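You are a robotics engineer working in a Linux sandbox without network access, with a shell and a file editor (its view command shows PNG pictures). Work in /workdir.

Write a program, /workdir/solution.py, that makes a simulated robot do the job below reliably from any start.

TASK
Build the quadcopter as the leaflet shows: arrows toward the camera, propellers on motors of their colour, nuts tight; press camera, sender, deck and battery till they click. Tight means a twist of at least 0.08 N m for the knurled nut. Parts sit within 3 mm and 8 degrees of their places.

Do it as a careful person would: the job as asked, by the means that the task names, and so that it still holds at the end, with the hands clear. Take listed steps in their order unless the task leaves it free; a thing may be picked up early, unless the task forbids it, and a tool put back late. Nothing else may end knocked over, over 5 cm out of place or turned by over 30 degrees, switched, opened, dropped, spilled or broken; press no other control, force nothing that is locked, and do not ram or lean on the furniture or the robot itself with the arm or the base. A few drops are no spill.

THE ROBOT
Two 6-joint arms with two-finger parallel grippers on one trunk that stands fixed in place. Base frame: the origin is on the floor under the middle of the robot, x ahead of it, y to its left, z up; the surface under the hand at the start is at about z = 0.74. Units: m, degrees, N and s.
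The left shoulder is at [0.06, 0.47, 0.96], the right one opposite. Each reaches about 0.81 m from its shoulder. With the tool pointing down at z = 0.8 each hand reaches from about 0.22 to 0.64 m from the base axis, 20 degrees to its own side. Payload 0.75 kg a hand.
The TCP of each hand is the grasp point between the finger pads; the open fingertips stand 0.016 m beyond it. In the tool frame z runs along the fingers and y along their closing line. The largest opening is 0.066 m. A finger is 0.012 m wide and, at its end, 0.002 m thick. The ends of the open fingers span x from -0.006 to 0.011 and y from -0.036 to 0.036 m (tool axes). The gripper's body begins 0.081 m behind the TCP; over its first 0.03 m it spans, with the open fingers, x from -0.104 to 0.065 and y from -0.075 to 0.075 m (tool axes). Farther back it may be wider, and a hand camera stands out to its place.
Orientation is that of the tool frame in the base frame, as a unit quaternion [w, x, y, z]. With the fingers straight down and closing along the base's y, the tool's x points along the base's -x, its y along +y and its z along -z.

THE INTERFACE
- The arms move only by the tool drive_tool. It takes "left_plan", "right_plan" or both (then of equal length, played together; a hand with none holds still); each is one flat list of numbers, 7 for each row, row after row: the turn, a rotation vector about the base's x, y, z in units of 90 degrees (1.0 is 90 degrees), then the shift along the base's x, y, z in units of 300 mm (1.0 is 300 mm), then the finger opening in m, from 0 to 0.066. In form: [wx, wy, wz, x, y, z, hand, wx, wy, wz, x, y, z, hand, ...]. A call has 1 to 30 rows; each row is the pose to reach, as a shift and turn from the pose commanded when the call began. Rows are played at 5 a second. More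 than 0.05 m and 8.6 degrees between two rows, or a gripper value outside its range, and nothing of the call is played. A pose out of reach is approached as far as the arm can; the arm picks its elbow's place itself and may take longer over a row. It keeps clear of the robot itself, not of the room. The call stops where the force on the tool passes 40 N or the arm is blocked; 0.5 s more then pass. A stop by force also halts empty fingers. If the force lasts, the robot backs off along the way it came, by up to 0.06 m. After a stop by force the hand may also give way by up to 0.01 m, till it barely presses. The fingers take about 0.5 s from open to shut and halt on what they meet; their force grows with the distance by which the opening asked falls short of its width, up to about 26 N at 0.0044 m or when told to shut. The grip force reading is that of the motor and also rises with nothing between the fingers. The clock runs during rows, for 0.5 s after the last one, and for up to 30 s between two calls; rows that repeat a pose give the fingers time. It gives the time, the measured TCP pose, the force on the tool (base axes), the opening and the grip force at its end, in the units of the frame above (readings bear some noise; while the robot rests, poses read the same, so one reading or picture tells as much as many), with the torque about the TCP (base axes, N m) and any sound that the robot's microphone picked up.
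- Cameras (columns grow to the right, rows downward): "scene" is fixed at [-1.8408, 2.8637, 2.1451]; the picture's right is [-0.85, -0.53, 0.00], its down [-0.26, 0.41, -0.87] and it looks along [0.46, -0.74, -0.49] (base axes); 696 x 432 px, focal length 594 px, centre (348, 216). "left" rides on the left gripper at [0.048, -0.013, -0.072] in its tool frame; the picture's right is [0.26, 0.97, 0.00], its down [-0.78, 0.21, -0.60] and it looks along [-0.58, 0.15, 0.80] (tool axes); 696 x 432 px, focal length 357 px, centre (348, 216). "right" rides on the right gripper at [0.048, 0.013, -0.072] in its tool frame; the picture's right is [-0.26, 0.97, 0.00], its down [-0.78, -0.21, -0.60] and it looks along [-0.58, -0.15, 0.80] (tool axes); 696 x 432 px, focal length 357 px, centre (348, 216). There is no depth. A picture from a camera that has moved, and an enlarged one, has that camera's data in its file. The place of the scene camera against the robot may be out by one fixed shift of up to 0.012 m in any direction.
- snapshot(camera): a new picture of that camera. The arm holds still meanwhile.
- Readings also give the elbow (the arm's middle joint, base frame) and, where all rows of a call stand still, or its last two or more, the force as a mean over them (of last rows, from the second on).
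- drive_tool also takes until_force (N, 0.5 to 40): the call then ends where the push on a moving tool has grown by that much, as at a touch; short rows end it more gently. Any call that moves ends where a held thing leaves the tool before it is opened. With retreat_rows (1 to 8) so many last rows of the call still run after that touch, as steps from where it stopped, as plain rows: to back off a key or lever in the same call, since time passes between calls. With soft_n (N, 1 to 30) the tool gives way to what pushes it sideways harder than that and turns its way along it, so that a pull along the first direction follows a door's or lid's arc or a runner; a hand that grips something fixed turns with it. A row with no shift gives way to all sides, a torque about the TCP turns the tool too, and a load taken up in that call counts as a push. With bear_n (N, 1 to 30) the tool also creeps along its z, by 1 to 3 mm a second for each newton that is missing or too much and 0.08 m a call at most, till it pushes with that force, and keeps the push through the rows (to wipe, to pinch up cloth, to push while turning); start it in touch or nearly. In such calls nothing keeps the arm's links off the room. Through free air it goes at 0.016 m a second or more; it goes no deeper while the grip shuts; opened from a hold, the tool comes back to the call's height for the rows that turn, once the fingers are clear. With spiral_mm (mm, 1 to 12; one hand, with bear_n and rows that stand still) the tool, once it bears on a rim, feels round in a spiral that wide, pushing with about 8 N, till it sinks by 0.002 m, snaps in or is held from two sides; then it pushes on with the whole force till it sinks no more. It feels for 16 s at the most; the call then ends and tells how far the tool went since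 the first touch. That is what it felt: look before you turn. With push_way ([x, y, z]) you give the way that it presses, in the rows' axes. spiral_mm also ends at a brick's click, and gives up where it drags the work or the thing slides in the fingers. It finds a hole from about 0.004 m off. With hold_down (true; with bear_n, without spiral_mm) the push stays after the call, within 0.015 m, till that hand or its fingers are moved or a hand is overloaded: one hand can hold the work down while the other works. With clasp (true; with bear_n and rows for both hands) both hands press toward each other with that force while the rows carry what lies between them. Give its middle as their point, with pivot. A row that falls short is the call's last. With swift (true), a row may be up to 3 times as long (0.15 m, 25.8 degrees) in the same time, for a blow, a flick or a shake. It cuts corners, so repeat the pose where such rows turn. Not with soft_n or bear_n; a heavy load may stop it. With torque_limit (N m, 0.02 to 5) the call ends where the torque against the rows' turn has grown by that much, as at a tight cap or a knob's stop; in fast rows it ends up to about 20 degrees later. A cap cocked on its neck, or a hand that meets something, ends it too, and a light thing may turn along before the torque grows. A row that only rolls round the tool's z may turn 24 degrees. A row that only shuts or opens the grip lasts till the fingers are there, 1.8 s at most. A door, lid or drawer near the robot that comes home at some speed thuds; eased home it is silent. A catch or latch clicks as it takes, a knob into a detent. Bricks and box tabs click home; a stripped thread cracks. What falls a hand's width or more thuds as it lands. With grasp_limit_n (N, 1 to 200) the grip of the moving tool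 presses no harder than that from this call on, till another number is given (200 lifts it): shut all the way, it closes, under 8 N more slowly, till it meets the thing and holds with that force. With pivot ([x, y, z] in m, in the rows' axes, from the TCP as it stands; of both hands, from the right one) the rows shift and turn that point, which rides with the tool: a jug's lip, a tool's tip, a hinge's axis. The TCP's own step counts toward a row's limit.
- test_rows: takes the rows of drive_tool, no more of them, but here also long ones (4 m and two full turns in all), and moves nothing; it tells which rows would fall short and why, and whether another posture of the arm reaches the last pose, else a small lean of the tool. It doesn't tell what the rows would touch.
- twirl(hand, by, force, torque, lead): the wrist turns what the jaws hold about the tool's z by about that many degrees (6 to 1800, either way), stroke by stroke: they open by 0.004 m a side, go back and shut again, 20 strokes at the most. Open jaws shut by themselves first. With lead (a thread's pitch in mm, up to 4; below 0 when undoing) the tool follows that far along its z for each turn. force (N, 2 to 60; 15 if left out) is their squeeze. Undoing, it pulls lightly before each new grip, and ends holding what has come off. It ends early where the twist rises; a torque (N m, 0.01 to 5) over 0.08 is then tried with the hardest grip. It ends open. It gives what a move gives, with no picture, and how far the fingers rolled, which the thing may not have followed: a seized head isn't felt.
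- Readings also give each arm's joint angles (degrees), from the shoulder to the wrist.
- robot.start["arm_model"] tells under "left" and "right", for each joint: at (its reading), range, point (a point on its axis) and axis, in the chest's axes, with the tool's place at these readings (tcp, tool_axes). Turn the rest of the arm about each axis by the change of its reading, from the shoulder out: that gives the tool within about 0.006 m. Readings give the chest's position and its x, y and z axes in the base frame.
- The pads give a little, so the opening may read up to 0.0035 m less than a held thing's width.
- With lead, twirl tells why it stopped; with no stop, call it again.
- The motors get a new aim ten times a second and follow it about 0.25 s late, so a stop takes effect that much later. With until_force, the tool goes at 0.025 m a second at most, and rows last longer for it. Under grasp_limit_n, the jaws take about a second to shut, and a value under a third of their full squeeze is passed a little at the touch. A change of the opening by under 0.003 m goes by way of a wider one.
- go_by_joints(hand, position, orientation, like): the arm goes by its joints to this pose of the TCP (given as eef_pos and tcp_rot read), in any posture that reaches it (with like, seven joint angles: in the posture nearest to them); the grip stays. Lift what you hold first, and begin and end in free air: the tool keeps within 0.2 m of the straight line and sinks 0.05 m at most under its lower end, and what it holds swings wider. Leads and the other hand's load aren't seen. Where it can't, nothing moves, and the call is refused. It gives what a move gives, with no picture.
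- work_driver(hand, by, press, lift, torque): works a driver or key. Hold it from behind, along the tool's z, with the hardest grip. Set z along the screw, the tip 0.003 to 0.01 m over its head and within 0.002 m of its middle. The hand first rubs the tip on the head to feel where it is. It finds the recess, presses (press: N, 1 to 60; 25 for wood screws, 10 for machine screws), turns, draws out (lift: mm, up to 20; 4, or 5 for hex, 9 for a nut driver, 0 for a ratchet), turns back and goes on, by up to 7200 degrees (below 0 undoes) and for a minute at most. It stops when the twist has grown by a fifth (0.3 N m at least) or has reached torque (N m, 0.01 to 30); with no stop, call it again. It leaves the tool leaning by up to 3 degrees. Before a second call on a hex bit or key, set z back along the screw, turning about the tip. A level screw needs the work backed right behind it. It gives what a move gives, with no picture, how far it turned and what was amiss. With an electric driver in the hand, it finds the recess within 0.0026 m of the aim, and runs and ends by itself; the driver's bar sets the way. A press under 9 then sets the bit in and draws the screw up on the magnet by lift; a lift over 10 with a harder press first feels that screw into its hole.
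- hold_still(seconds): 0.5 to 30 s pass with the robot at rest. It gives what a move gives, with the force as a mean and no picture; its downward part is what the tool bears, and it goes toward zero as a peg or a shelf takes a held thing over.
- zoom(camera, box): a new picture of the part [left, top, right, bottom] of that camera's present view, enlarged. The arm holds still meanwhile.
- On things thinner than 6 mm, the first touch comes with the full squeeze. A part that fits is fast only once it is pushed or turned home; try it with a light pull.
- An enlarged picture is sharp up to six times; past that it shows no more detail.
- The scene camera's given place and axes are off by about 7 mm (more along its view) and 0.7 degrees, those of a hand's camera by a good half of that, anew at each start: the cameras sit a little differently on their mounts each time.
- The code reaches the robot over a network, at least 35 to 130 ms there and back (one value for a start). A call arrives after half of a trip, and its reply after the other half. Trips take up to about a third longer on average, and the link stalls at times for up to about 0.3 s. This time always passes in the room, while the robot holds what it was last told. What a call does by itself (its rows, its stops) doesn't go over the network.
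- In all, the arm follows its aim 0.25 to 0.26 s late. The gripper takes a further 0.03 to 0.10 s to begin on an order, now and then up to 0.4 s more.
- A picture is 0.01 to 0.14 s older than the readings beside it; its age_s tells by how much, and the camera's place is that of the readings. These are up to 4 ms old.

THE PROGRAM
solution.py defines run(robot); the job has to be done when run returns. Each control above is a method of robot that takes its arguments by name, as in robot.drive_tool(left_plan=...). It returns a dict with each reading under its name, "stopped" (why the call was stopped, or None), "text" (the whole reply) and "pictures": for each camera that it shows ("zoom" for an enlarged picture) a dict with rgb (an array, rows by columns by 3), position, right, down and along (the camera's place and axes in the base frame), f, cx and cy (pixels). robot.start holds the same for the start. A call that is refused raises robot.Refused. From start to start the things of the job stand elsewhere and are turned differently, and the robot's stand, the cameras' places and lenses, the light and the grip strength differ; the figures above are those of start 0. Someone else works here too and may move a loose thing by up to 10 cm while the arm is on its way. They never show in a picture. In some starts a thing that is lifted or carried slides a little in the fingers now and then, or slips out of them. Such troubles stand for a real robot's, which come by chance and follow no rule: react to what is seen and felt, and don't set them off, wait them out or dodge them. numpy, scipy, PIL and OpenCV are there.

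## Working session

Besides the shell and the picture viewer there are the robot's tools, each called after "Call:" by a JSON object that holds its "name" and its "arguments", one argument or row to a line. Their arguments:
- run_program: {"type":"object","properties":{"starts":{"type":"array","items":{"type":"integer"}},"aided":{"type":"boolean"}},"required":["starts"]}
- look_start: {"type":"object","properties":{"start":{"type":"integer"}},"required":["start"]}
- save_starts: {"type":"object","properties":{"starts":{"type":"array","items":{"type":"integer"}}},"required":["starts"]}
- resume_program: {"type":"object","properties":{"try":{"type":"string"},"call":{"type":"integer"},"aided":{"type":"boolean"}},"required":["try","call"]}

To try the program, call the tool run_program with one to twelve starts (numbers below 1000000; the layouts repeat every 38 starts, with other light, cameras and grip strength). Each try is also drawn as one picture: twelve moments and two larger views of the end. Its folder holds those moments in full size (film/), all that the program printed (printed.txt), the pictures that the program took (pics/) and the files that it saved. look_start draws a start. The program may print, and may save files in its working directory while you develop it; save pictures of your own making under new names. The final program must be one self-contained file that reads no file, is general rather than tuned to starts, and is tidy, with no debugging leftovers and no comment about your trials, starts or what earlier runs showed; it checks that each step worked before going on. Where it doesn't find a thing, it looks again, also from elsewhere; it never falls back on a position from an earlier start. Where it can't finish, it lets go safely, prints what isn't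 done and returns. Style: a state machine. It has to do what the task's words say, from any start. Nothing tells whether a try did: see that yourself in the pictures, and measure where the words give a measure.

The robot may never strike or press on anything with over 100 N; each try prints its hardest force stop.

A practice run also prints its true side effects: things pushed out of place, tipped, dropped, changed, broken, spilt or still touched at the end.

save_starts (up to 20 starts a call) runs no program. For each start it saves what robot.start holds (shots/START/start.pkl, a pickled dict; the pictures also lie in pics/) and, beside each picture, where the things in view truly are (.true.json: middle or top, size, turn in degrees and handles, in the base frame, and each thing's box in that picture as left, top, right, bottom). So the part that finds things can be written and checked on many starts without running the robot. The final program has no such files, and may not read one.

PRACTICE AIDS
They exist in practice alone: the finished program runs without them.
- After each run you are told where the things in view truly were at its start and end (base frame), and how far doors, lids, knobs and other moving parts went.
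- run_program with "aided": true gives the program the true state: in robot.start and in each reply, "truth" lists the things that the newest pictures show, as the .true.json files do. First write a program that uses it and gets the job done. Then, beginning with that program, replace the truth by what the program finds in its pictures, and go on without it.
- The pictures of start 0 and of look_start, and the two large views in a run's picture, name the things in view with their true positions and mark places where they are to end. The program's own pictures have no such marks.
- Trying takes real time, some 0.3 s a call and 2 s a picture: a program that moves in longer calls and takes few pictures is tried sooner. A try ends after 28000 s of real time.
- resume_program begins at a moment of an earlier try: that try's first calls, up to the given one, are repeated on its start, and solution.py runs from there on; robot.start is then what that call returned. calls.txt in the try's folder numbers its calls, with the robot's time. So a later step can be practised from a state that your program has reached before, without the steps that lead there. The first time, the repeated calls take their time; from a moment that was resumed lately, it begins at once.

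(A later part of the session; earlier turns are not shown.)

```bash
cd /workdir; cat src/a_geom.py src/b_solids.py src/c_shapes.py
```

```text
"""Builds the quadcopter of the leaflet with two soft arms and their hand cameras.

Lengths are in mm and poses are 4 x 4 matrices in the base frame. Every part has its origin in
the middle of its underside, z up and its front toward -y.
"""
import itertools

import cv2
import numpy as np
from scipy.spatial import ConvexHull, cKDTree
from scipy.spatial.transform import Rotation

cv2.setNumThreads(1)

# ---------------------------------------------------------------------------- geometry

TABLE = 740.0
UP = np.array([0.0, 0.0, 1.0])


def unit(v):
    v = np.asarray(v, float)
    return v / (np.linalg.norm(v, axis=-1, keepdims=True) + 1e-12)


def norm(v):
    return float(np.linalg.norm(v))


def turn(vector):
    """The rotation matrix of a rotation vector in degrees."""
    return cv2.Rodrigues(np.radians(np.asarray(vector, float)))[0]


def turn_vector(R):
    return np.degrees(Rotation.from_matrix(R).as_rotvec())


def rx(angle):
    return turn([angle, 0, 0])


def ry(angle):
    return turn([0, angle, 0])


def rz(angle):
    return turn([0, 0, angle])


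def pose(p=(0, 0, 0), R=None):
    T = np.eye(4)
    T[:3, 3] = p
    if R is not None:
        T[:3, :3] = R
    return T


def inv(T):
    return pose(-T[:3, :3].T @ T[:3, 3], T[:3, :3].T)


def apply(T, points):
    return np.asarray(points, float) @ T[:3, :3].T + T[:3, 3]


def shifted(T, shift):
    return pose(T[:3, 3] + shift, T[:3, :3])


def nudged(T, step):
    """T turned about its own origin by step[:3] and shifted by step[3:], in base axes."""
    return pose(T[:3, 3] + step[3:], turn(step[:3]) @ T[:3, :3])


def difference(A, B):
    """The step that nudges B into A."""
    return np.r_[turn_vector(A[:3, :3] @ B[:3, :3].T), A[:3, 3] - B[:3, 3]]


def yaw_of(T):
    return float(np.degrees(np.arctan2(T[1, 0] - T[0, 1], T[0, 0] + T[1, 1])))


def tilt_of(T):
    return float(np.degrees(np.arccos(np.clip(T[2, 2], -1, 1))))


def wrapped(angle):
    return (angle + 180.0) % 360.0 - 180.0


def swing(a, b):
    """The least rotation that takes direction a to direction b."""
    a, b = unit(a), unit(b)
    axis = np.cross(a, b)
    return turn(unit(axis) * np.degrees(np.arctan2(norm(axis), a @ b)))


def spread(tilt, yaw, side, height):
    """The covariance of a pose, from standard deviations in base axes."""
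    return np.diag(np.square([tilt, tilt, yaw, side, side, height], dtype=float))


# ---------------------------------------------------------------------------- kinematics

HANDS = ('left', 'right')
SIDE = {'left': 1.0, 'right': -1.0}
SHOULDER = {'left': np.array([60.0, 470.0, 960.0]), 'right': np.array([60.0, -470.0, 960.0])}
JOINT_SIGN = {'left': np.array([-1.0, 1, 1, -1, 1, -1]), 'right': np.ones(6)}
JOINT_LOW = np.array([-175.0, -104, 2, -175, -105, -175])
JOINT_HIGH = np.array([175.0, 70, 178, 175, 126, 175])
JOINT_AXES = np.eye(3)[[2, 1, 1, 2, 1, 2]]
LINKS = np.array([[0, 0, 0], [59.5, 0, 300], [0, 0, 200], [0, 0, 100], [0, 0, 104.7], [0, 0, 95]])


def link_poses(hand, q):
    """The pose of each link at its joint, and last that of the tool."""
    p, R, poses = SHOULDER[hand], np.eye(3), []
    for axis, angle, link in zip(JOINT_AXES, q, LINKS):
        R = R @ turn(axis * angle)
        poses.append(pose(p, R))
        p = p + R @ link
    return poses + [pose(p, R)]


def forward(hand, q):
    return link_poses(hand, q)[-1]


def inverse(hand, T):
    """Elbow-up joint angles for one tool pose or a stack of them; NaN where out of reach."""
    R = T[..., :3, :3]
    w = T[..., :3, 3] - 199.7 * R[..., 2] - SHOULDER[hand]
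    upper, fore, crank = np.hypot(59.5, 300), 300.0, np.arctan2(59.5, 300)
    out = np.hypot(w[..., 0], w[..., 1])
    cosine = (out ** 2 + w[..., 2] ** 2 - upper ** 2 - fore ** 2) / (2 * upper * fore)
    bend = np.arccos(np.where(np.abs(cosine) <= 1, cosine, np.nan))
    q1 = np.arctan2(w[..., 1], w[..., 0])
    q2 = (np.arctan2(out, w[..., 2]) - crank
          - np.arctan2(fore * np.sin(bend), upper + fore * np.cos(bend)))
    q3 = bend + crank
    c1, s1, c, s = np.cos(q1), np.sin(q1), np.cos(q2 + q3), np.sin(q2 + q3)
    forearm = np.stack([np.stack([c1 * c, s1 * c, -s], -1), np.stack([-s1, c1, 0 * s], -1),
                        np.stack([c1 * s, s1 * s, c], -1)], -2)
    M = forearm @ R
    q4 = np.arctan2(M[..., 1, 2], M[..., 0, 2])
    q5 = np.arccos(np.clip(M[..., 2, 2], -1, 1))
    q6 = np.arctan2(M[..., 2, 1], -M[..., 2, 0])
    return np.degrees(np.stack([q1, q2, q3, q4, q5, q6], -1))


def nominal_mount(hand):
    """The camera's pose in the tool frame."""
    return pose([48.3, -12.9 * SIDE[hand], -73.0], rz(165 * SIDE[hand]) @ ry(36.7) @ rz(-90))


def jacobian(hand, q, point):
    """The turn of the tool and the shift of a point that rides with it, per degree of each joint."""
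    links = np.array(link_poses(hand, q)[:6])
    axes = np.einsum('nij,nj->ni', links[:, :3, :3], JOINT_AXES)
    return np.c_[axes, np.radians(np.cross(axes, point - links[:, :3, 3]))].T


def slack(hand, q):
    """How far each joint sags under gravity, and how far friction keeps it behind its aim."""
    links = np.array(link_poses(hand, q))
    joints = links[:, :3, 3]
    middles = np.r_[(joints[:5] + joints[1:6]) / 2, joints[5:6]]
    weights = 9.81e-3 * np.array([0, 0.8, 0.35, 0.4, 0.15, 0.8])
    load = np.array([links[i, :3, :3] @ JOINT_AXES[i]
                     @ np.cross(UP, weights[i:] @ (middles[i:] - joints[i])) for i in range(6)])
    return (load * [0, 0.141, 0.107, 0.7, 0.3, 0],
            np.array([0.1, 0.33 + 0.064 * load[1], 0.44, 0.17, 0.22, 0.22]))
# ---------------------------------------------------------------------------- solids

(ANY, HOLE, METAL, DARK, GREY, WHITE, RED, ORANGE, YELLOW, GREEN, BLUE, PURPLE,
 WOOD) = MATERIALS = range(13)


class Hull:
    """A convex solid. Its edges are sampled as (point, tangent, two face normals)."""

    def __init__(self, corners, material, traced=True):
        self.corners = np.asarray(corners, float)
        self.material, self.traced = material, traced
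        hull = ConvexHull(self.corners)
        _, first, face = np.unique(hull.equations.round(5) + 0.0, axis=0, return_index=True,
                                   return_inverse=True)
        self.normals, self.offsets = hull.equations[first, :3], -hull.equations[first, 3]
        edges = {}
        for i, (triangle, others) in enumerate(zip(hull.simplices, hull.neighbors)):
            for k, j in enumerate(others):
                if hull.equations[i, :3] @ hull.equations[j, :3] < 0.9999:
                    edges[tuple(sorted(np.delete(triangle, k)))] = face[i], face[j]
        rows = []
        for (a, b), (f, g) in sorted(edges.items()):
            a, b = self.corners[a], self.corners[b]
            count = int(norm(b - a) / 1.0 + 0.37)
            rows += [[a + (b - a) * (k + 0.5) / count, unit(b - a), self.normals[f],
                      self.normals[g]] for k in range(count)]
        self.samples = np.array(rows).reshape(-1, 4, 3)

    def edges(self, eye):
        return self.samples

    def hit(self, eye, rays):
        """Depth and surface normal where each ray enters."""
        slope = rays @ self.normals.T
        depth = (self.offsets - self.normals @ eye) / np.where(slope == 0, 1e-12, slope)
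        entry = np.where(slope < 0, depth, -np.inf)
        near, far = entry.max(1), np.where(slope >= 0, depth, np.inf).min(1)
        return np.where((near < far) & (far > 0), near, np.inf), self.normals[entry.argmax(1)]

    def distance(self, points):
        return (points @ self.normals.T - self.offsets).max(1)


class Round:
    """A cylinder along the z axis of its pose."""

    def __init__(self, T, radius, height, material, traced=True):
        self.T, self.back, self.radius, self.height = T, inv(T), radius, height
        self.material, self.traced = material, traced
        angle = np.linspace(0, 2 * np.pi, max(20, int(6.3 * radius + 0.37)), endpoint=False)
        out = np.c_[np.cos(angle), np.sin(angle), 0 * angle] @ T[:3, :3].T
        axis = np.broadcast_to(T[:3, 2], out.shape)
        self.samples = np.concatenate([
            np.stack([T[:3, 3] + radius * out + z * axis, np.cross(axis, out), out, way * axis], 1)
            for z, way in ((height, 1), (0, -1))])
        self.corners = self.samples[:, 0]

    def edges(self, eye):
        x, y, _ = apply(self.back, eye)
        half = np.arccos(min(1.0, self.radius / (np.hypot(x, y) + 1e-9)))
        count = int(self.height + 0.37)
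        rows = [self.samples]
        for angle in np.arctan2(y, x) + np.array([-half, half]):
            foot = apply(self.T, [self.radius * np.cos(angle), self.radius * np.sin(angle), 0])
            P = foot + np.outer((np.arange(count) + 0.5) * self.height / max(count, 1),
                                self.T[:3, 2])
            rows.append(np.stack([P, P * 0 + self.T[:3, 2], unit(eye - P), unit(P - eye)], 1))
        return np.concatenate(rows)

    def hit(self, eye, rays):
        e, d = apply(self.back, eye), rays @ self.T[:3, :3] + 1e-12
        a, b = d[:, 0] ** 2 + d[:, 1] ** 2, d[:, :2] @ e[:2]
        square = b * b - a * (e[:2] @ e[:2] - self.radius ** 2)
        root = np.sqrt(np.maximum(square, 0))
        lids = np.sort([-e[2] / d[:, 2], (self.height - e[2]) / d[:, 2]], axis=0)
        near, far = np.maximum((-b - root) / a, lids[0]), np.minimum((-b + root) / a, lids[1])
        normal = np.where((near > lids[0])[:, None],
                          (e + near[:, None] * d) * [1, 1, 0] / self.radius,
                          -np.sign(d[:, 2:]) * UP)
        return (np.where((square > 0) & (near < far) & (far > 0), near, np.inf),
                normal @ self.T[:3, :3].T)

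    def distance(self, points):
        p = apply(self.back, points)
        return np.maximum(np.hypot(p[:, 0], p[:, 1]) - self.radius,
                          np.maximum(-p[:, 2], p[:, 2] - self.height))


def prism(outline, low, high, material, traced=True, T=np.eye(4)):
    return Hull(apply(T, [[x, y, z] for z in (low, high) for x, y in outline]), material, traced)


def box(x, y, half_x, half_y, low, high, material, traced=True, T=np.eye(4)):
    outline = [(x + i * half_x, y + j * half_y) for i, j in ((-1, -1), (1, -1), (1, 1), (-1, 1))]
    return prism(outline, low, high, material, traced, T)


def rod(x, y, radius, low, high, material, traced=True, T=np.eye(4)):
    return Round(T @ pose([x, y, low]), radius, high - low, material, traced)


def hole(x, y, radius, z):
    return rod(x, y, radius, z - 0.02, z + 0.02, HOLE)


def arrow(tip, neck, tail, head, stem, z):
    return [prism([(0, tip), (head, neck), (-head, neck)], z - 0.5, z + 0.02, WHITE),
            box(0, (neck + tail) / 2, stem, (tail - neck) / 2, z - 0.5, z + 0.02, WHITE)]


class Shape:
    """A rigid set of solids."""

    def __init__(self, solids):
        self.solids = solids
        self.corners = np.concatenate([s.corners for s in solids])
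        self.middle = (self.corners.min(0) + self.corners.max(0)) / 2
        self.radius = np.linalg.norm(self.corners - self.middle, axis=1).max()
        self.middles = np.array([(s.corners.min(0) + s.corners.max(0)) / 2 for s in solids])
        self.radii = np.array([np.linalg.norm(s.corners - m, axis=1).max() + 0.1
                               for s, m in zip(solids, self.middles)])

    def edges(self, eye):
        """All edge samples, and the solid that each belongs to."""
        parts = [(s.edges(eye), i) for i, s in enumerate(self.solids) if s.traced]
        return (np.concatenate([e for e, _ in parts]),
                np.concatenate([np.full(len(e), i) for e, i in parts]))

    def cast(self, T, eye, rays):
        """Depth, solid, material and normal of the first hit of each ray, with the shape at T."""
        eye, rays = apply(inv(T), eye), rays @ T[:3, :3]
        depth, solid = np.full(len(rays), np.inf), np.full(len(rays), -1)
        normal = np.zeros((len(rays), 3))
        toward = self.middles - eye
        near = (toward ** 2).sum(1) - (unit(rays) @ toward.T) ** 2 < self.radii ** 2
        for i in np.flatnonzero(near.any(0)):
            which = np.flatnonzero(near[:, i])
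            d, n = self.solids[i].hit(eye, rays[which])
            nearer = d < depth[which]
            which = which[nearer]
            depth[which], solid[which], normal[which] = d[nearer], i, n[nearer]
        return depth, solid, np.array([s.material for s in self.solids] + [ANY])[solid], normal
# ---------------------------------------------------------------------------- the gripper

OPEN = 66.0
TIP = np.array([3.5, 0.0, 16.0])


def finger_solids(width, grow=0.0, length=48.0, traced=False):
    """The tapered ends of the two fingers and their roots, in the tool frame."""
    def section(back, bulge=0.0):
        return [[x, width / 2 + y, TIP[2] - back + (grow if back == 0 else 0)]
                for x in (-1.5 - 0.355 * back - grow, 8.5 + 0.204 * back + bulge + grow)
                for y in (0.098 * back - grow, min(1.55 + 0.435 * back, 25.5) + grow)]

    end = np.array(section(0) + section(length))
    root = np.array(section(47) + section(56, 9.5) + section(66, 10) + section(80))
    return [Hull(corners * [1, side, 1], DARK, traced and corners is end)
            for corners in (end, root) for side in (-1, 1)]


# ---------------------------------------------------------------------------- the kit

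CORNERS = ((-1, -1), (1, -1), (1, 1), (-1, 1))
PLATE, MOTOR_TOP = 11.0, 30.0
STACK_PINS = [(15.25 * i, 15.25 * j) for i, j in CORNERS]
DECK_PINS = [(17.0 * i, 46.0 * j) for i, j in CORNERS]
MOTORS = [(82.0 * i, 82.0 * j) for i, j in CORNERS]
MOTOR_COLOURS = (BLUE, GREEN, BLUE, GREEN)


def fence(y, half_x, half_y, wall, low, high, material):
    return [solid for i in (-1, 1) for solid in (
        box(i * (half_x + wall / 2), y, wall / 2, half_y, low, high, material),
        box(0, y + i * (half_y + wall / 2), half_x + wall, wall / 2, low, high, material))]


def carbon(outline, low, high, T=np.eye(4)):
    """A carbon plate: its sides mirror the table, so only its top face is traced."""
    return [prism(outline, high - 0.1, high, DARK, T=T),
            prism(outline, low, high - 0.1, METAL, False, T)]


def frame_solids(colours):
    half = [(15, -77), (23.9, -52), (23.9, 52), (16, 76)]
    solids = carbon(half + [(-x, y) for x, y in half], 6, PLATE)
    for (x, y), colour in zip(MOTORS, colours):
        solids += carbon([(20, 6.9), (20, -6.9), (105, -6.9), (105, 6.9)], 6, 10.8,
                         pose(R=rz(np.degrees(np.arctan2(y, x)))))
        solids += [rod(x, y, 15.3, 10.7, 10.8, DARK), rod(x, y, 15.3, 6, 10.7, METAL, False),
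                   rod(x, y, 13.9, 10.8, 26.4, METAL, False), rod(x, y, 13.9, 26.4, 28.9, colour),
                   rod(x, y, 13, 28.4, MOTOR_TOP, colour), rod(x, y, 2.4, MOTOR_TOP, 46, METAL)]
        solids += [box(9, 0, 2.47, 2.08, 29.6, MOTOR_TOP + 0.02, DARK,
                       T=pose([x, y, 0], rz(60 * k))) for k in range(6)]
    solids += [rod(x, y, 1.45, PLATE, 30.7, METAL) for x, y in STACK_PINS]
    solids += [rod(x, y, 1.95, PLATE, 44, METAL) for x, y in DECK_PINS]
    solids += fence(-64, 9.95, 8.45, 2.4, PLATE, 14.8, ORANGE)
    solids += [box(11.55 * i, -64, 0.8, 7.9, 14.6, 18.8, ORANGE) for i in (-1, 1)]
    solids += fence(64, 12.45, 7.45, 2.1, PLATE, 15.9, GREY)
    return solids + arrow(-40.75, -33.9, -28.7, 5.5, 1.95, PLATE)


def grommets(material):
    return [solid for x, y in STACK_PINS
            for solid in (rod(x, y, 3.1, 0, 5.65, material), hole(x, y, 1.7, 5.65))]


def power_board_solids():
    solids = [box(0, 0, 21.95, 20.95, 1.9, 3.55, RED), box(0, 0, 11.55, 13.85, 3.55, 4.9, RED)]
    for i in (-1, 1):
        solids.append(box(5 * i, 18.1, 3.05, 2.65, 3.3, 3.65, METAL))
        solids += [box(17.5 * i, 7 * k, 2.3, 2.7, 3.3, 4.6, DARK) for k in (-1, 0, 1)]
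    return solids + grommets(DARK) + arrow(-9.3, -0.87, 5.6, 6.7, 2.4, 4.9)


def flight_board_solids():
    return [box(0, 0, 18.95, 18.95, 1.95, 3.55, BLUE), box(15, 0, 2.3, 6.1, 3.55, 5.2, WHITE),
            box(0, 0, 5.05, 5.05, 3.55, 4.6, DARK, T=pose([0, 5, 0], rz(45))),
            box(-14.4, 0, 3, 4.2, 3.55, 5.8, METAL),
            *grommets(YELLOW), *arrow(-15.5, -8.4, -3, 5.7, 2.05, 3.55)]


def spacer_solids():
    return [box(0, 0, 19, 19, 0, 5, ORANGE), hole(0, 0, 10.9, 5),
            *[hole(x, y, 1.92, 5) for x, y in STACK_PINS]]


def camera_solids():
    lens = pose([0, 0, 12.2], rx(90))
    return [box(0, 0, 9.45, 7.9, 0, 19.9, WHITE), rod(0, 0, 5.4, 7.9, 12.5, DARK, T=lens),
            rod(0, 0, 6.95, 12.5, 18.1, DARK, T=lens)]


def sender_solids():
    return [box(0, 0, 12, 6.9, 0, 14.3, METAL), rod(0, 0, 3, 14.3, 20, METAL, False),
            rod(0, 0, 1.5, 20, 35.1, DARK), rod(0, 0, 5.55, 35.1, 42.2, RED),
            rod(0, 0, 4.3, 41.7, 44.1, RED)]


def deck_solids():
    return [*carbon([(22 * i, 54 * j) for i, j in CORNERS], 0, 3),
            *fence(0, 17.9, 36.45, 3, 3, 12, ORANGE), *[hole(x, y, 2.7, 3) for x, y in DECK_PINS]]


def battery_solids():
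    return [box(0, 0, 17.2, 35.7, 0.5, 29.6, YELLOW), box(0, -35.6, 7.8, 0.5, 16.3, 24.6, DARK)]


def propeller_solids(colour):
    pitch = 1 if colour == BLUE else -1
    stations = ((6, 3.2, 1.7), (12, 3.7, 2.5), (20, 5.65, 3.0), (30, 6.95, 2.8), (42, 6.9, 2.2),
                (54, 5.3, 1.35), (60, 3.75, 0.85), (63.3, 1.0, 0.1))
    cuts = [[[x, way * pitch * y, 4 + way * z + skin] for way in (-1, 1) for skin in (-0.2, 0.2)]
            for x, y, z in stations]
    return [rod(0, 0, 6.85, 0, 7.9, colour), hole(0, 0, 2.47, 7.9),
            *[Hull(np.array(a + b) * [way, way, 1], colour)
              for way in (-1, 1) for a, b in zip(cuts, cuts[1:])]]


def tube_solids(radius, bore, height, material):
    return [rod(0, 0, radius, 0, height, material), hole(0, 0, bore, height), hole(0, 0, bore, 0)]


FRAMES = [Shape(frame_solids(colours)) for colours in (MOTOR_COLOURS, MOTOR_COLOURS[::-1])]
SHAPES = {name: Shape(solids) for name, solids in {
    'power board': power_board_solids(),
    'spacer': spacer_solids(), 'flight board': flight_board_solids(), 'camera': camera_solids(),
    'sender': sender_solids(), 'standoff': tube_solids(4.95, 2.4, 28, PURPLE),
    'deck': deck_solids(), 'blue propeller': propeller_solids(BLUE),
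    'green propeller': propeller_solids(GREEN), 'nut': tube_solids(8.3, 2.5, 12, METAL),
    'battery': battery_solids()}.items()}
```

```bash
cd /workdir; cat src/d_vision.py src/e_arm.py
```

```text
# ---------------------------------------------------------------------------- pictures

PICTURE = np.array([696, 432])
WOOD_COLOUR = np.array([196.0, 150.0, 101.0])


def ramp(value, zero, one):
    return np.clip((value - zero) / (one - zero), 0, 1)


def colour_table():
    """How well each of 64 ** 3 white-balanced colours suits each material."""
    level = (np.arange(64, dtype=np.float32) * 4 + 2) / 255
    rgb = np.stack(np.meshgrid(level, level, level, indexing='ij'), -1).reshape(1, -1, 3)
    hue, sat, val = cv2.cvtColor(rgb, cv2.COLOR_RGB2HSV)[0].T

    def tint(low, high, soft, pale):
        off = np.abs(wrapped(hue - (low + high) / 2)) - (high - low) / 2
        return ramp(off, soft, 0) * ramp(sat, pale - 0.12, pale) * ramp(sat * val, 0.03, 0.08)

    plain = np.maximum(ramp(sat, 0.4, 0.25), ramp(val, 0.35, 0.2))
    return np.array([np.ones_like(hue), np.ones_like(hue), np.ones_like(hue),
                     plain * ramp(val, 0.95, 0.6), plain, plain * ramp(val, 0.2, 0.4),
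                     tint(-14, 6, 6, 0.4), tint(9, 23, 5, 0.52), tint(44, 62, 6, 0.45),
                     tint(85, 150, 15, 0.3), tint(205, 238, 10, 0.38), tint(258, 335, 14, 0.3),
                     tint(26, 39, 5, 0.33)], np.float32)


SUITS = colour_table()


def white_balance(pictures):
    """Channel gains that give the table's wood its usual hue."""
    rgb = np.concatenate([p[::4, ::4].reshape(-1, 3) for p in pictures]).astype(np.float32)
    hue, sat, val = cv2.cvtColor(rgb[None] / 255, cv2.COLOR_RGB2HSV)[0].T
    wood = (hue > 20) & (hue < 44) & (sat > 0.3) & (val > 0.35) & (val < 0.97)
    if wood.sum() < 200:
        return np.ones(3)
    gain = np.median(WOOD_COLOUR / rgb[wood].clip(1) * rgb[wood, 1:2], axis=0)
    return gain / gain[1]


class View:
    """A picture with the pose of its camera (x right, y down, z along the view)."""

    def __init__(self, picture, T, gain=1.0, covers=()):
        self.T, self.eye, self.covers = T, T[:3, 3], list(covers)
        self.f, self.centre = picture['f'], np.array([picture['cx'], picture['cy']]) - 0.5
        self.rgb = cv2.GaussianBlur(picture['rgb'] * np.float32(gain), (0, 0), 0.7)
        level = np.clip(self.rgb, 0, 255).astype(np.int32) >> 2
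        self.colour = level[..., 0] << 12 | level[..., 1] << 6 | level[..., 2]
        self.size = np.array(self.rgb.shape[1::-1])

    def project(self, points):
        local = (np.asarray(points, float) - self.eye) @ self.T[:3, :3]
        depth = np.maximum(local[..., 2], 1e-3)
        return self.centre + self.f * local[..., :2] / depth[..., None], depth

    def rays(self, pixels):
        flat = (np.asarray(pixels, float) - self.centre) / self.f
        return flat @ self.T[:3, :2].T + self.T[:3, 2]

    def on_plane(self, pixels, z):
        rays = self.rays(pixels)
        return self.eye + rays * (z - self.eye[2]) / np.minimum(rays[..., 2:], -1e-3)

    def inside(self, pixels, margin=4):
        return ((pixels > margin) & (pixels < self.size - 1 - margin)).all(-1)

    def clear(self, points):
        """Which points are in the picture and not behind the fingers."""
        pixels, depth = self.project(points)
        free = self.inside(pixels)
        for shape, T in self.covers:
            free &= shape.cast(T, self.eye, self.rays(pixels))[0] > depth
        return free

    def at(self, pixels):
        """Flat indices of the nearest pixels."""
        whole = np.clip(np.rint(pixels), 0, self.size - 1).astype(np.int32)
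        return whole[..., 1] * self.size[0] + whole[..., 0]


# ---------------------------------------------------------------------------- fitting shapes

def edge_worth(inner, outer, step, inner_colour, outer_colour):
    """How much a colour step looks like the edge between an inner and an outer material."""
    size = np.sqrt((step ** 2).sum(-1))
    worth = size ** 2 / (size ** 2 + 22.0 ** 2)
    worth = worth * (0.03 + SUITS[inner, inner_colour]) * (0.1 + 0.9 * SUITS[outer, outer_colour])
    worth *= 1 - 0.85 * ((inner >= RED) & (outer == ANY)) * SUITS[inner, outer_colour]
    brighter = ((inner == DARK) & (outer == ANY) | (outer == WHITE) & (inner != WHITE)
                | (inner == DARK) & (outer == GREY))
    darker = (inner == WHITE) & (outer != WHITE) & (outer != ANY)
    rise = step.sum(-1)
    return worth * np.where(brighter & (rise < 0) | darker & (rise > 0), 0.25, 1)


class Outline:
    """The edges of a shape that a view should show, with the materials on their two sides."""

    def __init__(self, shape, T, view, others=(), most=900):
        self.view = view
        eye = apply(inv(T), view.eye)
        samples, solid = shape.edges(eye)
        facing = np.einsum('nkj,nj->nk', samples[:, 2:], eye - samples[:, 0]).max(1) > 0
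        pixels, depth = view.project(apply(T, samples[:, 0]))
        index = np.flatnonzero(facing & view.inside(pixels))
        if len(index):
            share = min(view.f / np.median(depth[index]) / 1.5, 1.6 * most / len(index))
            index = index[(np.arange(len(index)) * share) % 1 < share]
        samples, solid, pixels, depth = samples[index], solid[index], pixels[index], depth[index]
        self.points, self.tangents = samples[:, 0], samples[:, 1]
        normal = self.place(T)[1]
        rays = view.rays(np.concatenate([pixels - 0.6 * normal, pixels + 0.6 * normal]))
        hit, which, material, face = shape.cast(T, view.eye, rays)
        for other, place in others:
            d, _, m, _ = other.cast(place, view.eye, rays)
            nearer = d < hit - 0.05
            hit[nearer], which[nearer], material[nearer] = d[nearer], -2, m[nearer]
        hit, which, material = hit.reshape(2, -1), which.reshape(2, -1), material.reshape(2, -1)
        face = face.reshape(2, -1, 3)
        slack = 0.3 + 3.0 * depth / view.f
        own = (which == solid) & (np.abs(hit - depth) < 1.5 + slack)
        hidden = ((which != solid) & (hit < depth - slack)).any(0)
        flush = (material[0] == material[1]) & ((face[0] * face[1]).sum(1) > 0.9)
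        keep = own.any(0) & ~hidden & ~flush & view.clear(apply(T, self.points))
        keep &= (material != DARK).any(0)
        self.index, self.solid, self.points = index[keep], solid[keep], self.points[keep]
        self.tangents = np.where(own[0, :, None], self.tangents, -self.tangents)[keep]
        self.inner, self.outer = np.where(own[0], material, material[::-1])[:, keep]
        lit = np.where(own[0], face @ T[2, :3], face[::-1] @ T[2, :3])[:, keep].clip(0)
        faint = (self.inner == self.outer) | (self.inner == METAL) | (self.inner == WHITE)
        contrast = np.where(self.inner == self.outer, np.abs(lit[0] - lit[1]), lit[0])
        self.weight = np.where(faint, 0.35 + 0.65 * contrast, 1.0)

    def place(self, T):
        """Pixels, outward normals and depths of the samples with the shape at T."""
        pixels, depth = self.view.project(apply(T, self.points))
        along = unit(self.view.project(apply(T, self.points + 0.05 * self.tangents))[0] - pixels)
        return pixels, along[:, ::-1] * [1, -1], depth

    def scores(self, T, shifts, gap=2.0, most=160):
        """The mean edge worth for each shift of the outline in the picture."""
        some = slice(None, None, len(self.points) // most + 1)
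        pixels, normal, _ = self.place(T)
        a = self.view.at((pixels - gap * normal)[some, None] + shifts)
        b = self.view.at((pixels + gap * normal)[some, None] + shifts)
        rgb, colour = self.view.rgb.reshape(-1, 3), self.view.colour.ravel()
        worth = edge_worth(self.inner[some, None], self.outer[some, None], rgb[b] - rgb[a],
                           colour[a], colour[b])
        return self.weight[some] @ worth / (self.weight[some].sum() + 3)

    def measure(self, T, reach):
        """Finds the candidate edges across each sample."""
        self.pixels, self.normal, _ = self.place(T)
        steps = np.arange(-reach - 2, reach + 3)
        line = self.pixels[:, None] + steps[:, None] * self.normal[:, None]
        along = (self.normal[:, ::-1] * [1, -1])[:, None]
        rgb = sum(cv2.remap(self.view.rgb, (line + k * along).astype(np.float32), None,
                            cv2.INTER_CUBIC, borderMode=cv2.BORDER_REPLICATE)
                  for k in (-1, 0, 1)) / 3
        colour = self.view.colour.ravel()[self.view.at(line)]
        step = rgb[:, 2:] - rgb[:, :-2]
        size = np.linalg.norm(step, axis=2)
        before, here, after = size[:, :-2], size[:, 1:-1], size[:, 2:]
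        peak = (here >= before) & (here > after)
        self.offsets = steps[2:-2] + peak * 0.5 * (after - before) / np.maximum(
            2 * here - before - after, 1e-6)
        self.worth = peak * edge_worth(self.inner[:, None], self.outer[:, None], step[:, 1:-1],
                                       colour[:, :-4], colour[:, 4:])
        self.worth *= np.sqrt(here / (cv2.dilate(here, np.ones((1, 7))) + 1e-6))

    def residuals(self, T, width):
        """Distance to the likeliest edge, its weight and the Jacobian, for each sample."""
        world = apply(T, self.points)
        pixels, depth = self.view.project(world)
        miss = self.offsets - ((pixels - self.pixels) * self.normal).sum(1, keepdims=True)
        likely = self.worth * np.exp(-0.5 * (miss / width) ** 2)
        rows, best = np.arange(len(miss)), likely.argmax(1)
        slant = -((pixels - self.view.centre) * self.normal).sum(1) / self.view.f
        pull = np.c_[self.normal, slant] @ self.view.T[:3, :3].T * (self.view.f / depth)[:, None]
        jacobian = np.c_[np.radians(np.cross(world - T[:3, 3], pull)), pull]
        return miss[rows, best], likely[rows, best] * self.weight, jacobian


class Fit:
    """A fitted pose, its covariance, the share of the expected edges found, and their number."""

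    def __init__(self, T, cov, quality=0.0, support=0.0, outlines=()):
        self.T, self.cov, self.quality, self.support = T, cov, quality, support
        self.outlines = outlines


def refine(shape, T, views, prior, cov, others=(), rounds=((6, 3.0, 1.5), (3, 1.2, 0.8))):
    """Slides a shape (or one for each view) from T onto the edges, under a Gaussian prior."""
    stiffness = np.linalg.inv(cov)
    shapes = shape if isinstance(shape, list) else [shape] * len(views)
    result = Fit(T, cov)
    for reach, wide, narrow in rounds:
        outlines = [Outline(s, T, view, others) for s, view in zip(shapes, views)]
        outlines = [o for o in outlines if len(o.points) > 5]
        if not outlines:
            return Fit(T, cov)
        for outline in outlines:
            outline.measure(T, reach)
        for width in np.geomspace(wide, narrow, 6):
            miss, weight, J = map(np.concatenate, zip(*[o.residuals(T, width) for o in outlines]))
            trust = weight / width ** 2
            H = J.T @ (J * trust[:, None]) + stiffness
            T = nudged(T, np.linalg.solve(H, J.T @ (trust * miss)
                                          + stiffness @ difference(prior, T)))
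        expected = sum(o.weight.sum() for o in outlines)
        result = Fit(T, np.linalg.inv(H), weight.sum() / (expected + 3), weight.sum(), outlines)
    return result


def sweep(shape, guesses, view, cov, reach, others=()):
    """Shifts each guessed pose over the picture by up to reach mm; the best come first."""
    found = []
    for T in guesses:
        outline = Outline(shape, T, view, others, most=250)
        if len(outline.points) < 8:
            continue
        middle = apply(T, outline.points.mean(0))
        pixel, depth = view.project(middle)
        span = reach * view.f / depth
        pitch = max(2.0, span / 12)
        line = np.arange(-np.ceil(span / pitch), np.ceil(span / pitch) + 1) * pitch
        shifts = np.stack(np.meshgrid(line, line), -1).reshape(-1, 2)
        shifts = shifts[np.linalg.norm(shifts, axis=1) <= span + pitch]
        score = outline.scores(T, shifts, gap=0.5 + 0.75 * pitch)
        score *= 1 - 0.1 * (shifts ** 2).sum(1) / (span + pitch) ** 2
        J = (view.project(middle + np.eye(3))[0] - pixel).T
        move = cov[3:, 3:] @ J.T @ np.linalg.solve(J @ cov[3:, 3:] @ J.T, shifts[score.argmax()])
        found.append((score.max(), shifted(T, move), T))
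    return sorted(found, key=lambda item: -item[0])


def locate(shape, guesses, views, cov, reach, others=(), tries=2):
    """The best fit of a shape near any of the guessed poses."""
    best = Fit(guesses[0], cov)
    for _, T, guess in sweep(shape, guesses, views[0], cov, reach, others)[:tries]:
        fit = refine(shape, T, views, guess, cov, others)
        if fit.quality > best.quality:
            best = fit
    return best
# ---------------------------------------------------------------------------- one arm

COMPLIANCE = np.array([0.12, 0.141, 0.107, 0.7, 0.45, 0.7])


class Arm:
    """Drives one arm by its joints, against their sag, friction and zero offsets."""

    def __init__(self, robot, hand):
        self.robot, self.hand = robot, hand
        self.offsets, self.mount, self.gain = np.zeros(6), nominal_mount(hand), np.ones(3)
        self.bias = np.zeros(6)
        self.opening, self.f = OPEN, robot.start['pictures'][hand]['f']
        self.read(robot.start)
        self.aim = self.q.copy()
        self.goal = self.q.copy()

    def read(self, reply):
        hand = self.hand
        q = np.array(reply[hand + '_joint angles'])[[0, 1, 3, 4, 5, 6]] * JOINT_SIGN[hand]
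        place = forward(hand, q)[:3, 3]
        J = jacobian(hand, q, place)[3:]
        miss = 1e3 * np.array(reply[hand + '_eef_pos']) - place
        self.q = q + J.T @ np.linalg.solve(J @ J.T + 12 * np.eye(3), miss)
        self.width = 1e3 * reply[hand + '_width']
        self.force = np.array(reply[hand + '_contact_force'])
        self.text, self.stopped = reply['text'], reply['stopped']

    @property
    def tool(self):
        return forward(self.hand, self.q + self.offsets)

    def joints_for(self, T):
        return inverse(self.hand, T) - self.offsets

    def aim_for(self, q, step):
        """The aim that brings the joints to q by this step."""
        sag, band = slack(self.hand, q)
        return q - sag - self.bias + band * np.clip(step / [0.1, 0.15, 0.4, 0.2, 0.2, 0.4], -1, 1)

    def play(self, aims, openings=None, **options):
        """Plays joint aims as rows; False if the call was stopped."""
        openings = [self.opening] * len(aims) if openings is None else openings
        for first in range(0, len(aims), 30):
            start, rows = forward(self.hand, self.aim), []
            for aim, opening in list(zip(aims, openings))[first:first + 30]:
                step = difference(forward(self.hand, aim), start)
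                rows += [*step[:3] / 90, *step[3:] / 300, opening / 1e3]
                self.aim, self.opening = aim, opening
            self.read(self.robot.drive_tool(**{self.hand + '_plan': [float(v) for v in rows]},
                                            **options))
            if self.stopped:
                self.aim = self.q.copy()
                return False
        return True

    def steps(self, a, b, least=1):
        """Aims from a to b, each within one row's reach of the last."""
        for count in itertools.count(least):
            aims = np.linspace(a, b, count + 1)
            poses = [forward(self.hand, aim) for aim in aims]
            gaps = np.array([difference(*pair) for pair in zip(poses, poses[1:])]).reshape(-1, 2, 3)
            if (np.linalg.norm(gaps, axis=2) < [8.2, 47]).all() and np.abs(b - a).max() < 20 * count:
                return list(aims[1:])

    def follow(self, path, pace=40.0, opening=None, free=True, **options):
        """Goes through joint poses at pace mm a row. A free move also teaches the joints' bias."""
        aims, last = [self.aim], self.q
        for q in path:
            shift = norm(forward(self.hand, q)[:3, 3] - forward(self.hand, last)[:3, 3])
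            aims += self.steps(aims[-1], self.aim_for(q, q - last), 1 + int(shift / pace))
            last = q
        self.goal = last
        done = self.play(aims[1:], None if opening is None else [opening] * len(aims), **options)
        if done and free:
            self.bias = self.bias + 0.3 * np.clip(self.q - last, -0.6, 0.6)
        return done

    def bearing(self, force, point, slide=(0, 0, 0)):
        """The aim that presses a point straight down from here, while the wrist alone turns it
        by slide[0] degrees and shifts it by slide[1:]."""
        J = jacobian(self.hand, self.q + self.offsets, point)
        wrist = J[2:5, 3:]
        step = np.r_[0, 0, 0, np.linalg.solve(wrist.T @ wrist + 0.03 * np.eye(3), wrist.T @ slide)]
        push = -force * np.degrees(J[5]) / 1e3 * COMPLIANCE
        return self.aim_for(self.q + step, step + [0, np.sign(force), 0, 0, 0, 0]) + push

    def bear(self, force, point, slide=(0, 0, 0), rows=1):
        return self.play(self.steps(self.aim, self.bearing(force, point, slide), rows))

    def jump(self, T):
        """Goes to a pose in free air by the robot's own joint move, which also resets the aim."""
        q = self.joints_for(T)
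        self.bias = np.zeros(6)
        aim = self.aim_for(q, q - self.q)
        T = forward(self.hand, aim)
        turned = np.roll(Rotation.from_matrix(T[:3, :3]).as_quat(), 1)
        self.read(self.robot.go_by_joints(hand=self.hand, position=(T[:3, 3] / 1e3).tolist(),
                                          orientation=turned.tolist()))
        self.aim, self.goal = aim, q

    def look(self, around=None):
        """A view from the hand's camera, enlarged round some points if any are given."""
        T = self.tool @ self.mount
        if around is None:
            picture = self.robot.snapshot(camera=self.hand)['pictures'][self.hand]
        else:
            local = apply(inv(T), around)
            pixels = PICTURE / 2 + self.f * local[:, :2] / local[:, 2:]
            size = PICTURE * np.clip((np.ptp(pixels, axis=0) / PICTURE).max() * 1.15, 0.2, 1)
            corner = np.clip((pixels.min(0) + pixels.max(0) - size) / 2, 0, PICTURE - size)
            area = [int(v) for v in (*corner, *corner + size)]
            picture = self.robot.zoom(camera=self.hand, box=area)['pictures']['zoom']
        view = View(picture, T, self.gain, [(Shape(finger_solids(self.width, 0.8)), self.tool)])
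        view.hand, view.q = self.hand, self.q
        return view

    def grip(self, opening, **options):
        return self.play([self.aim], [opening], **options)
```

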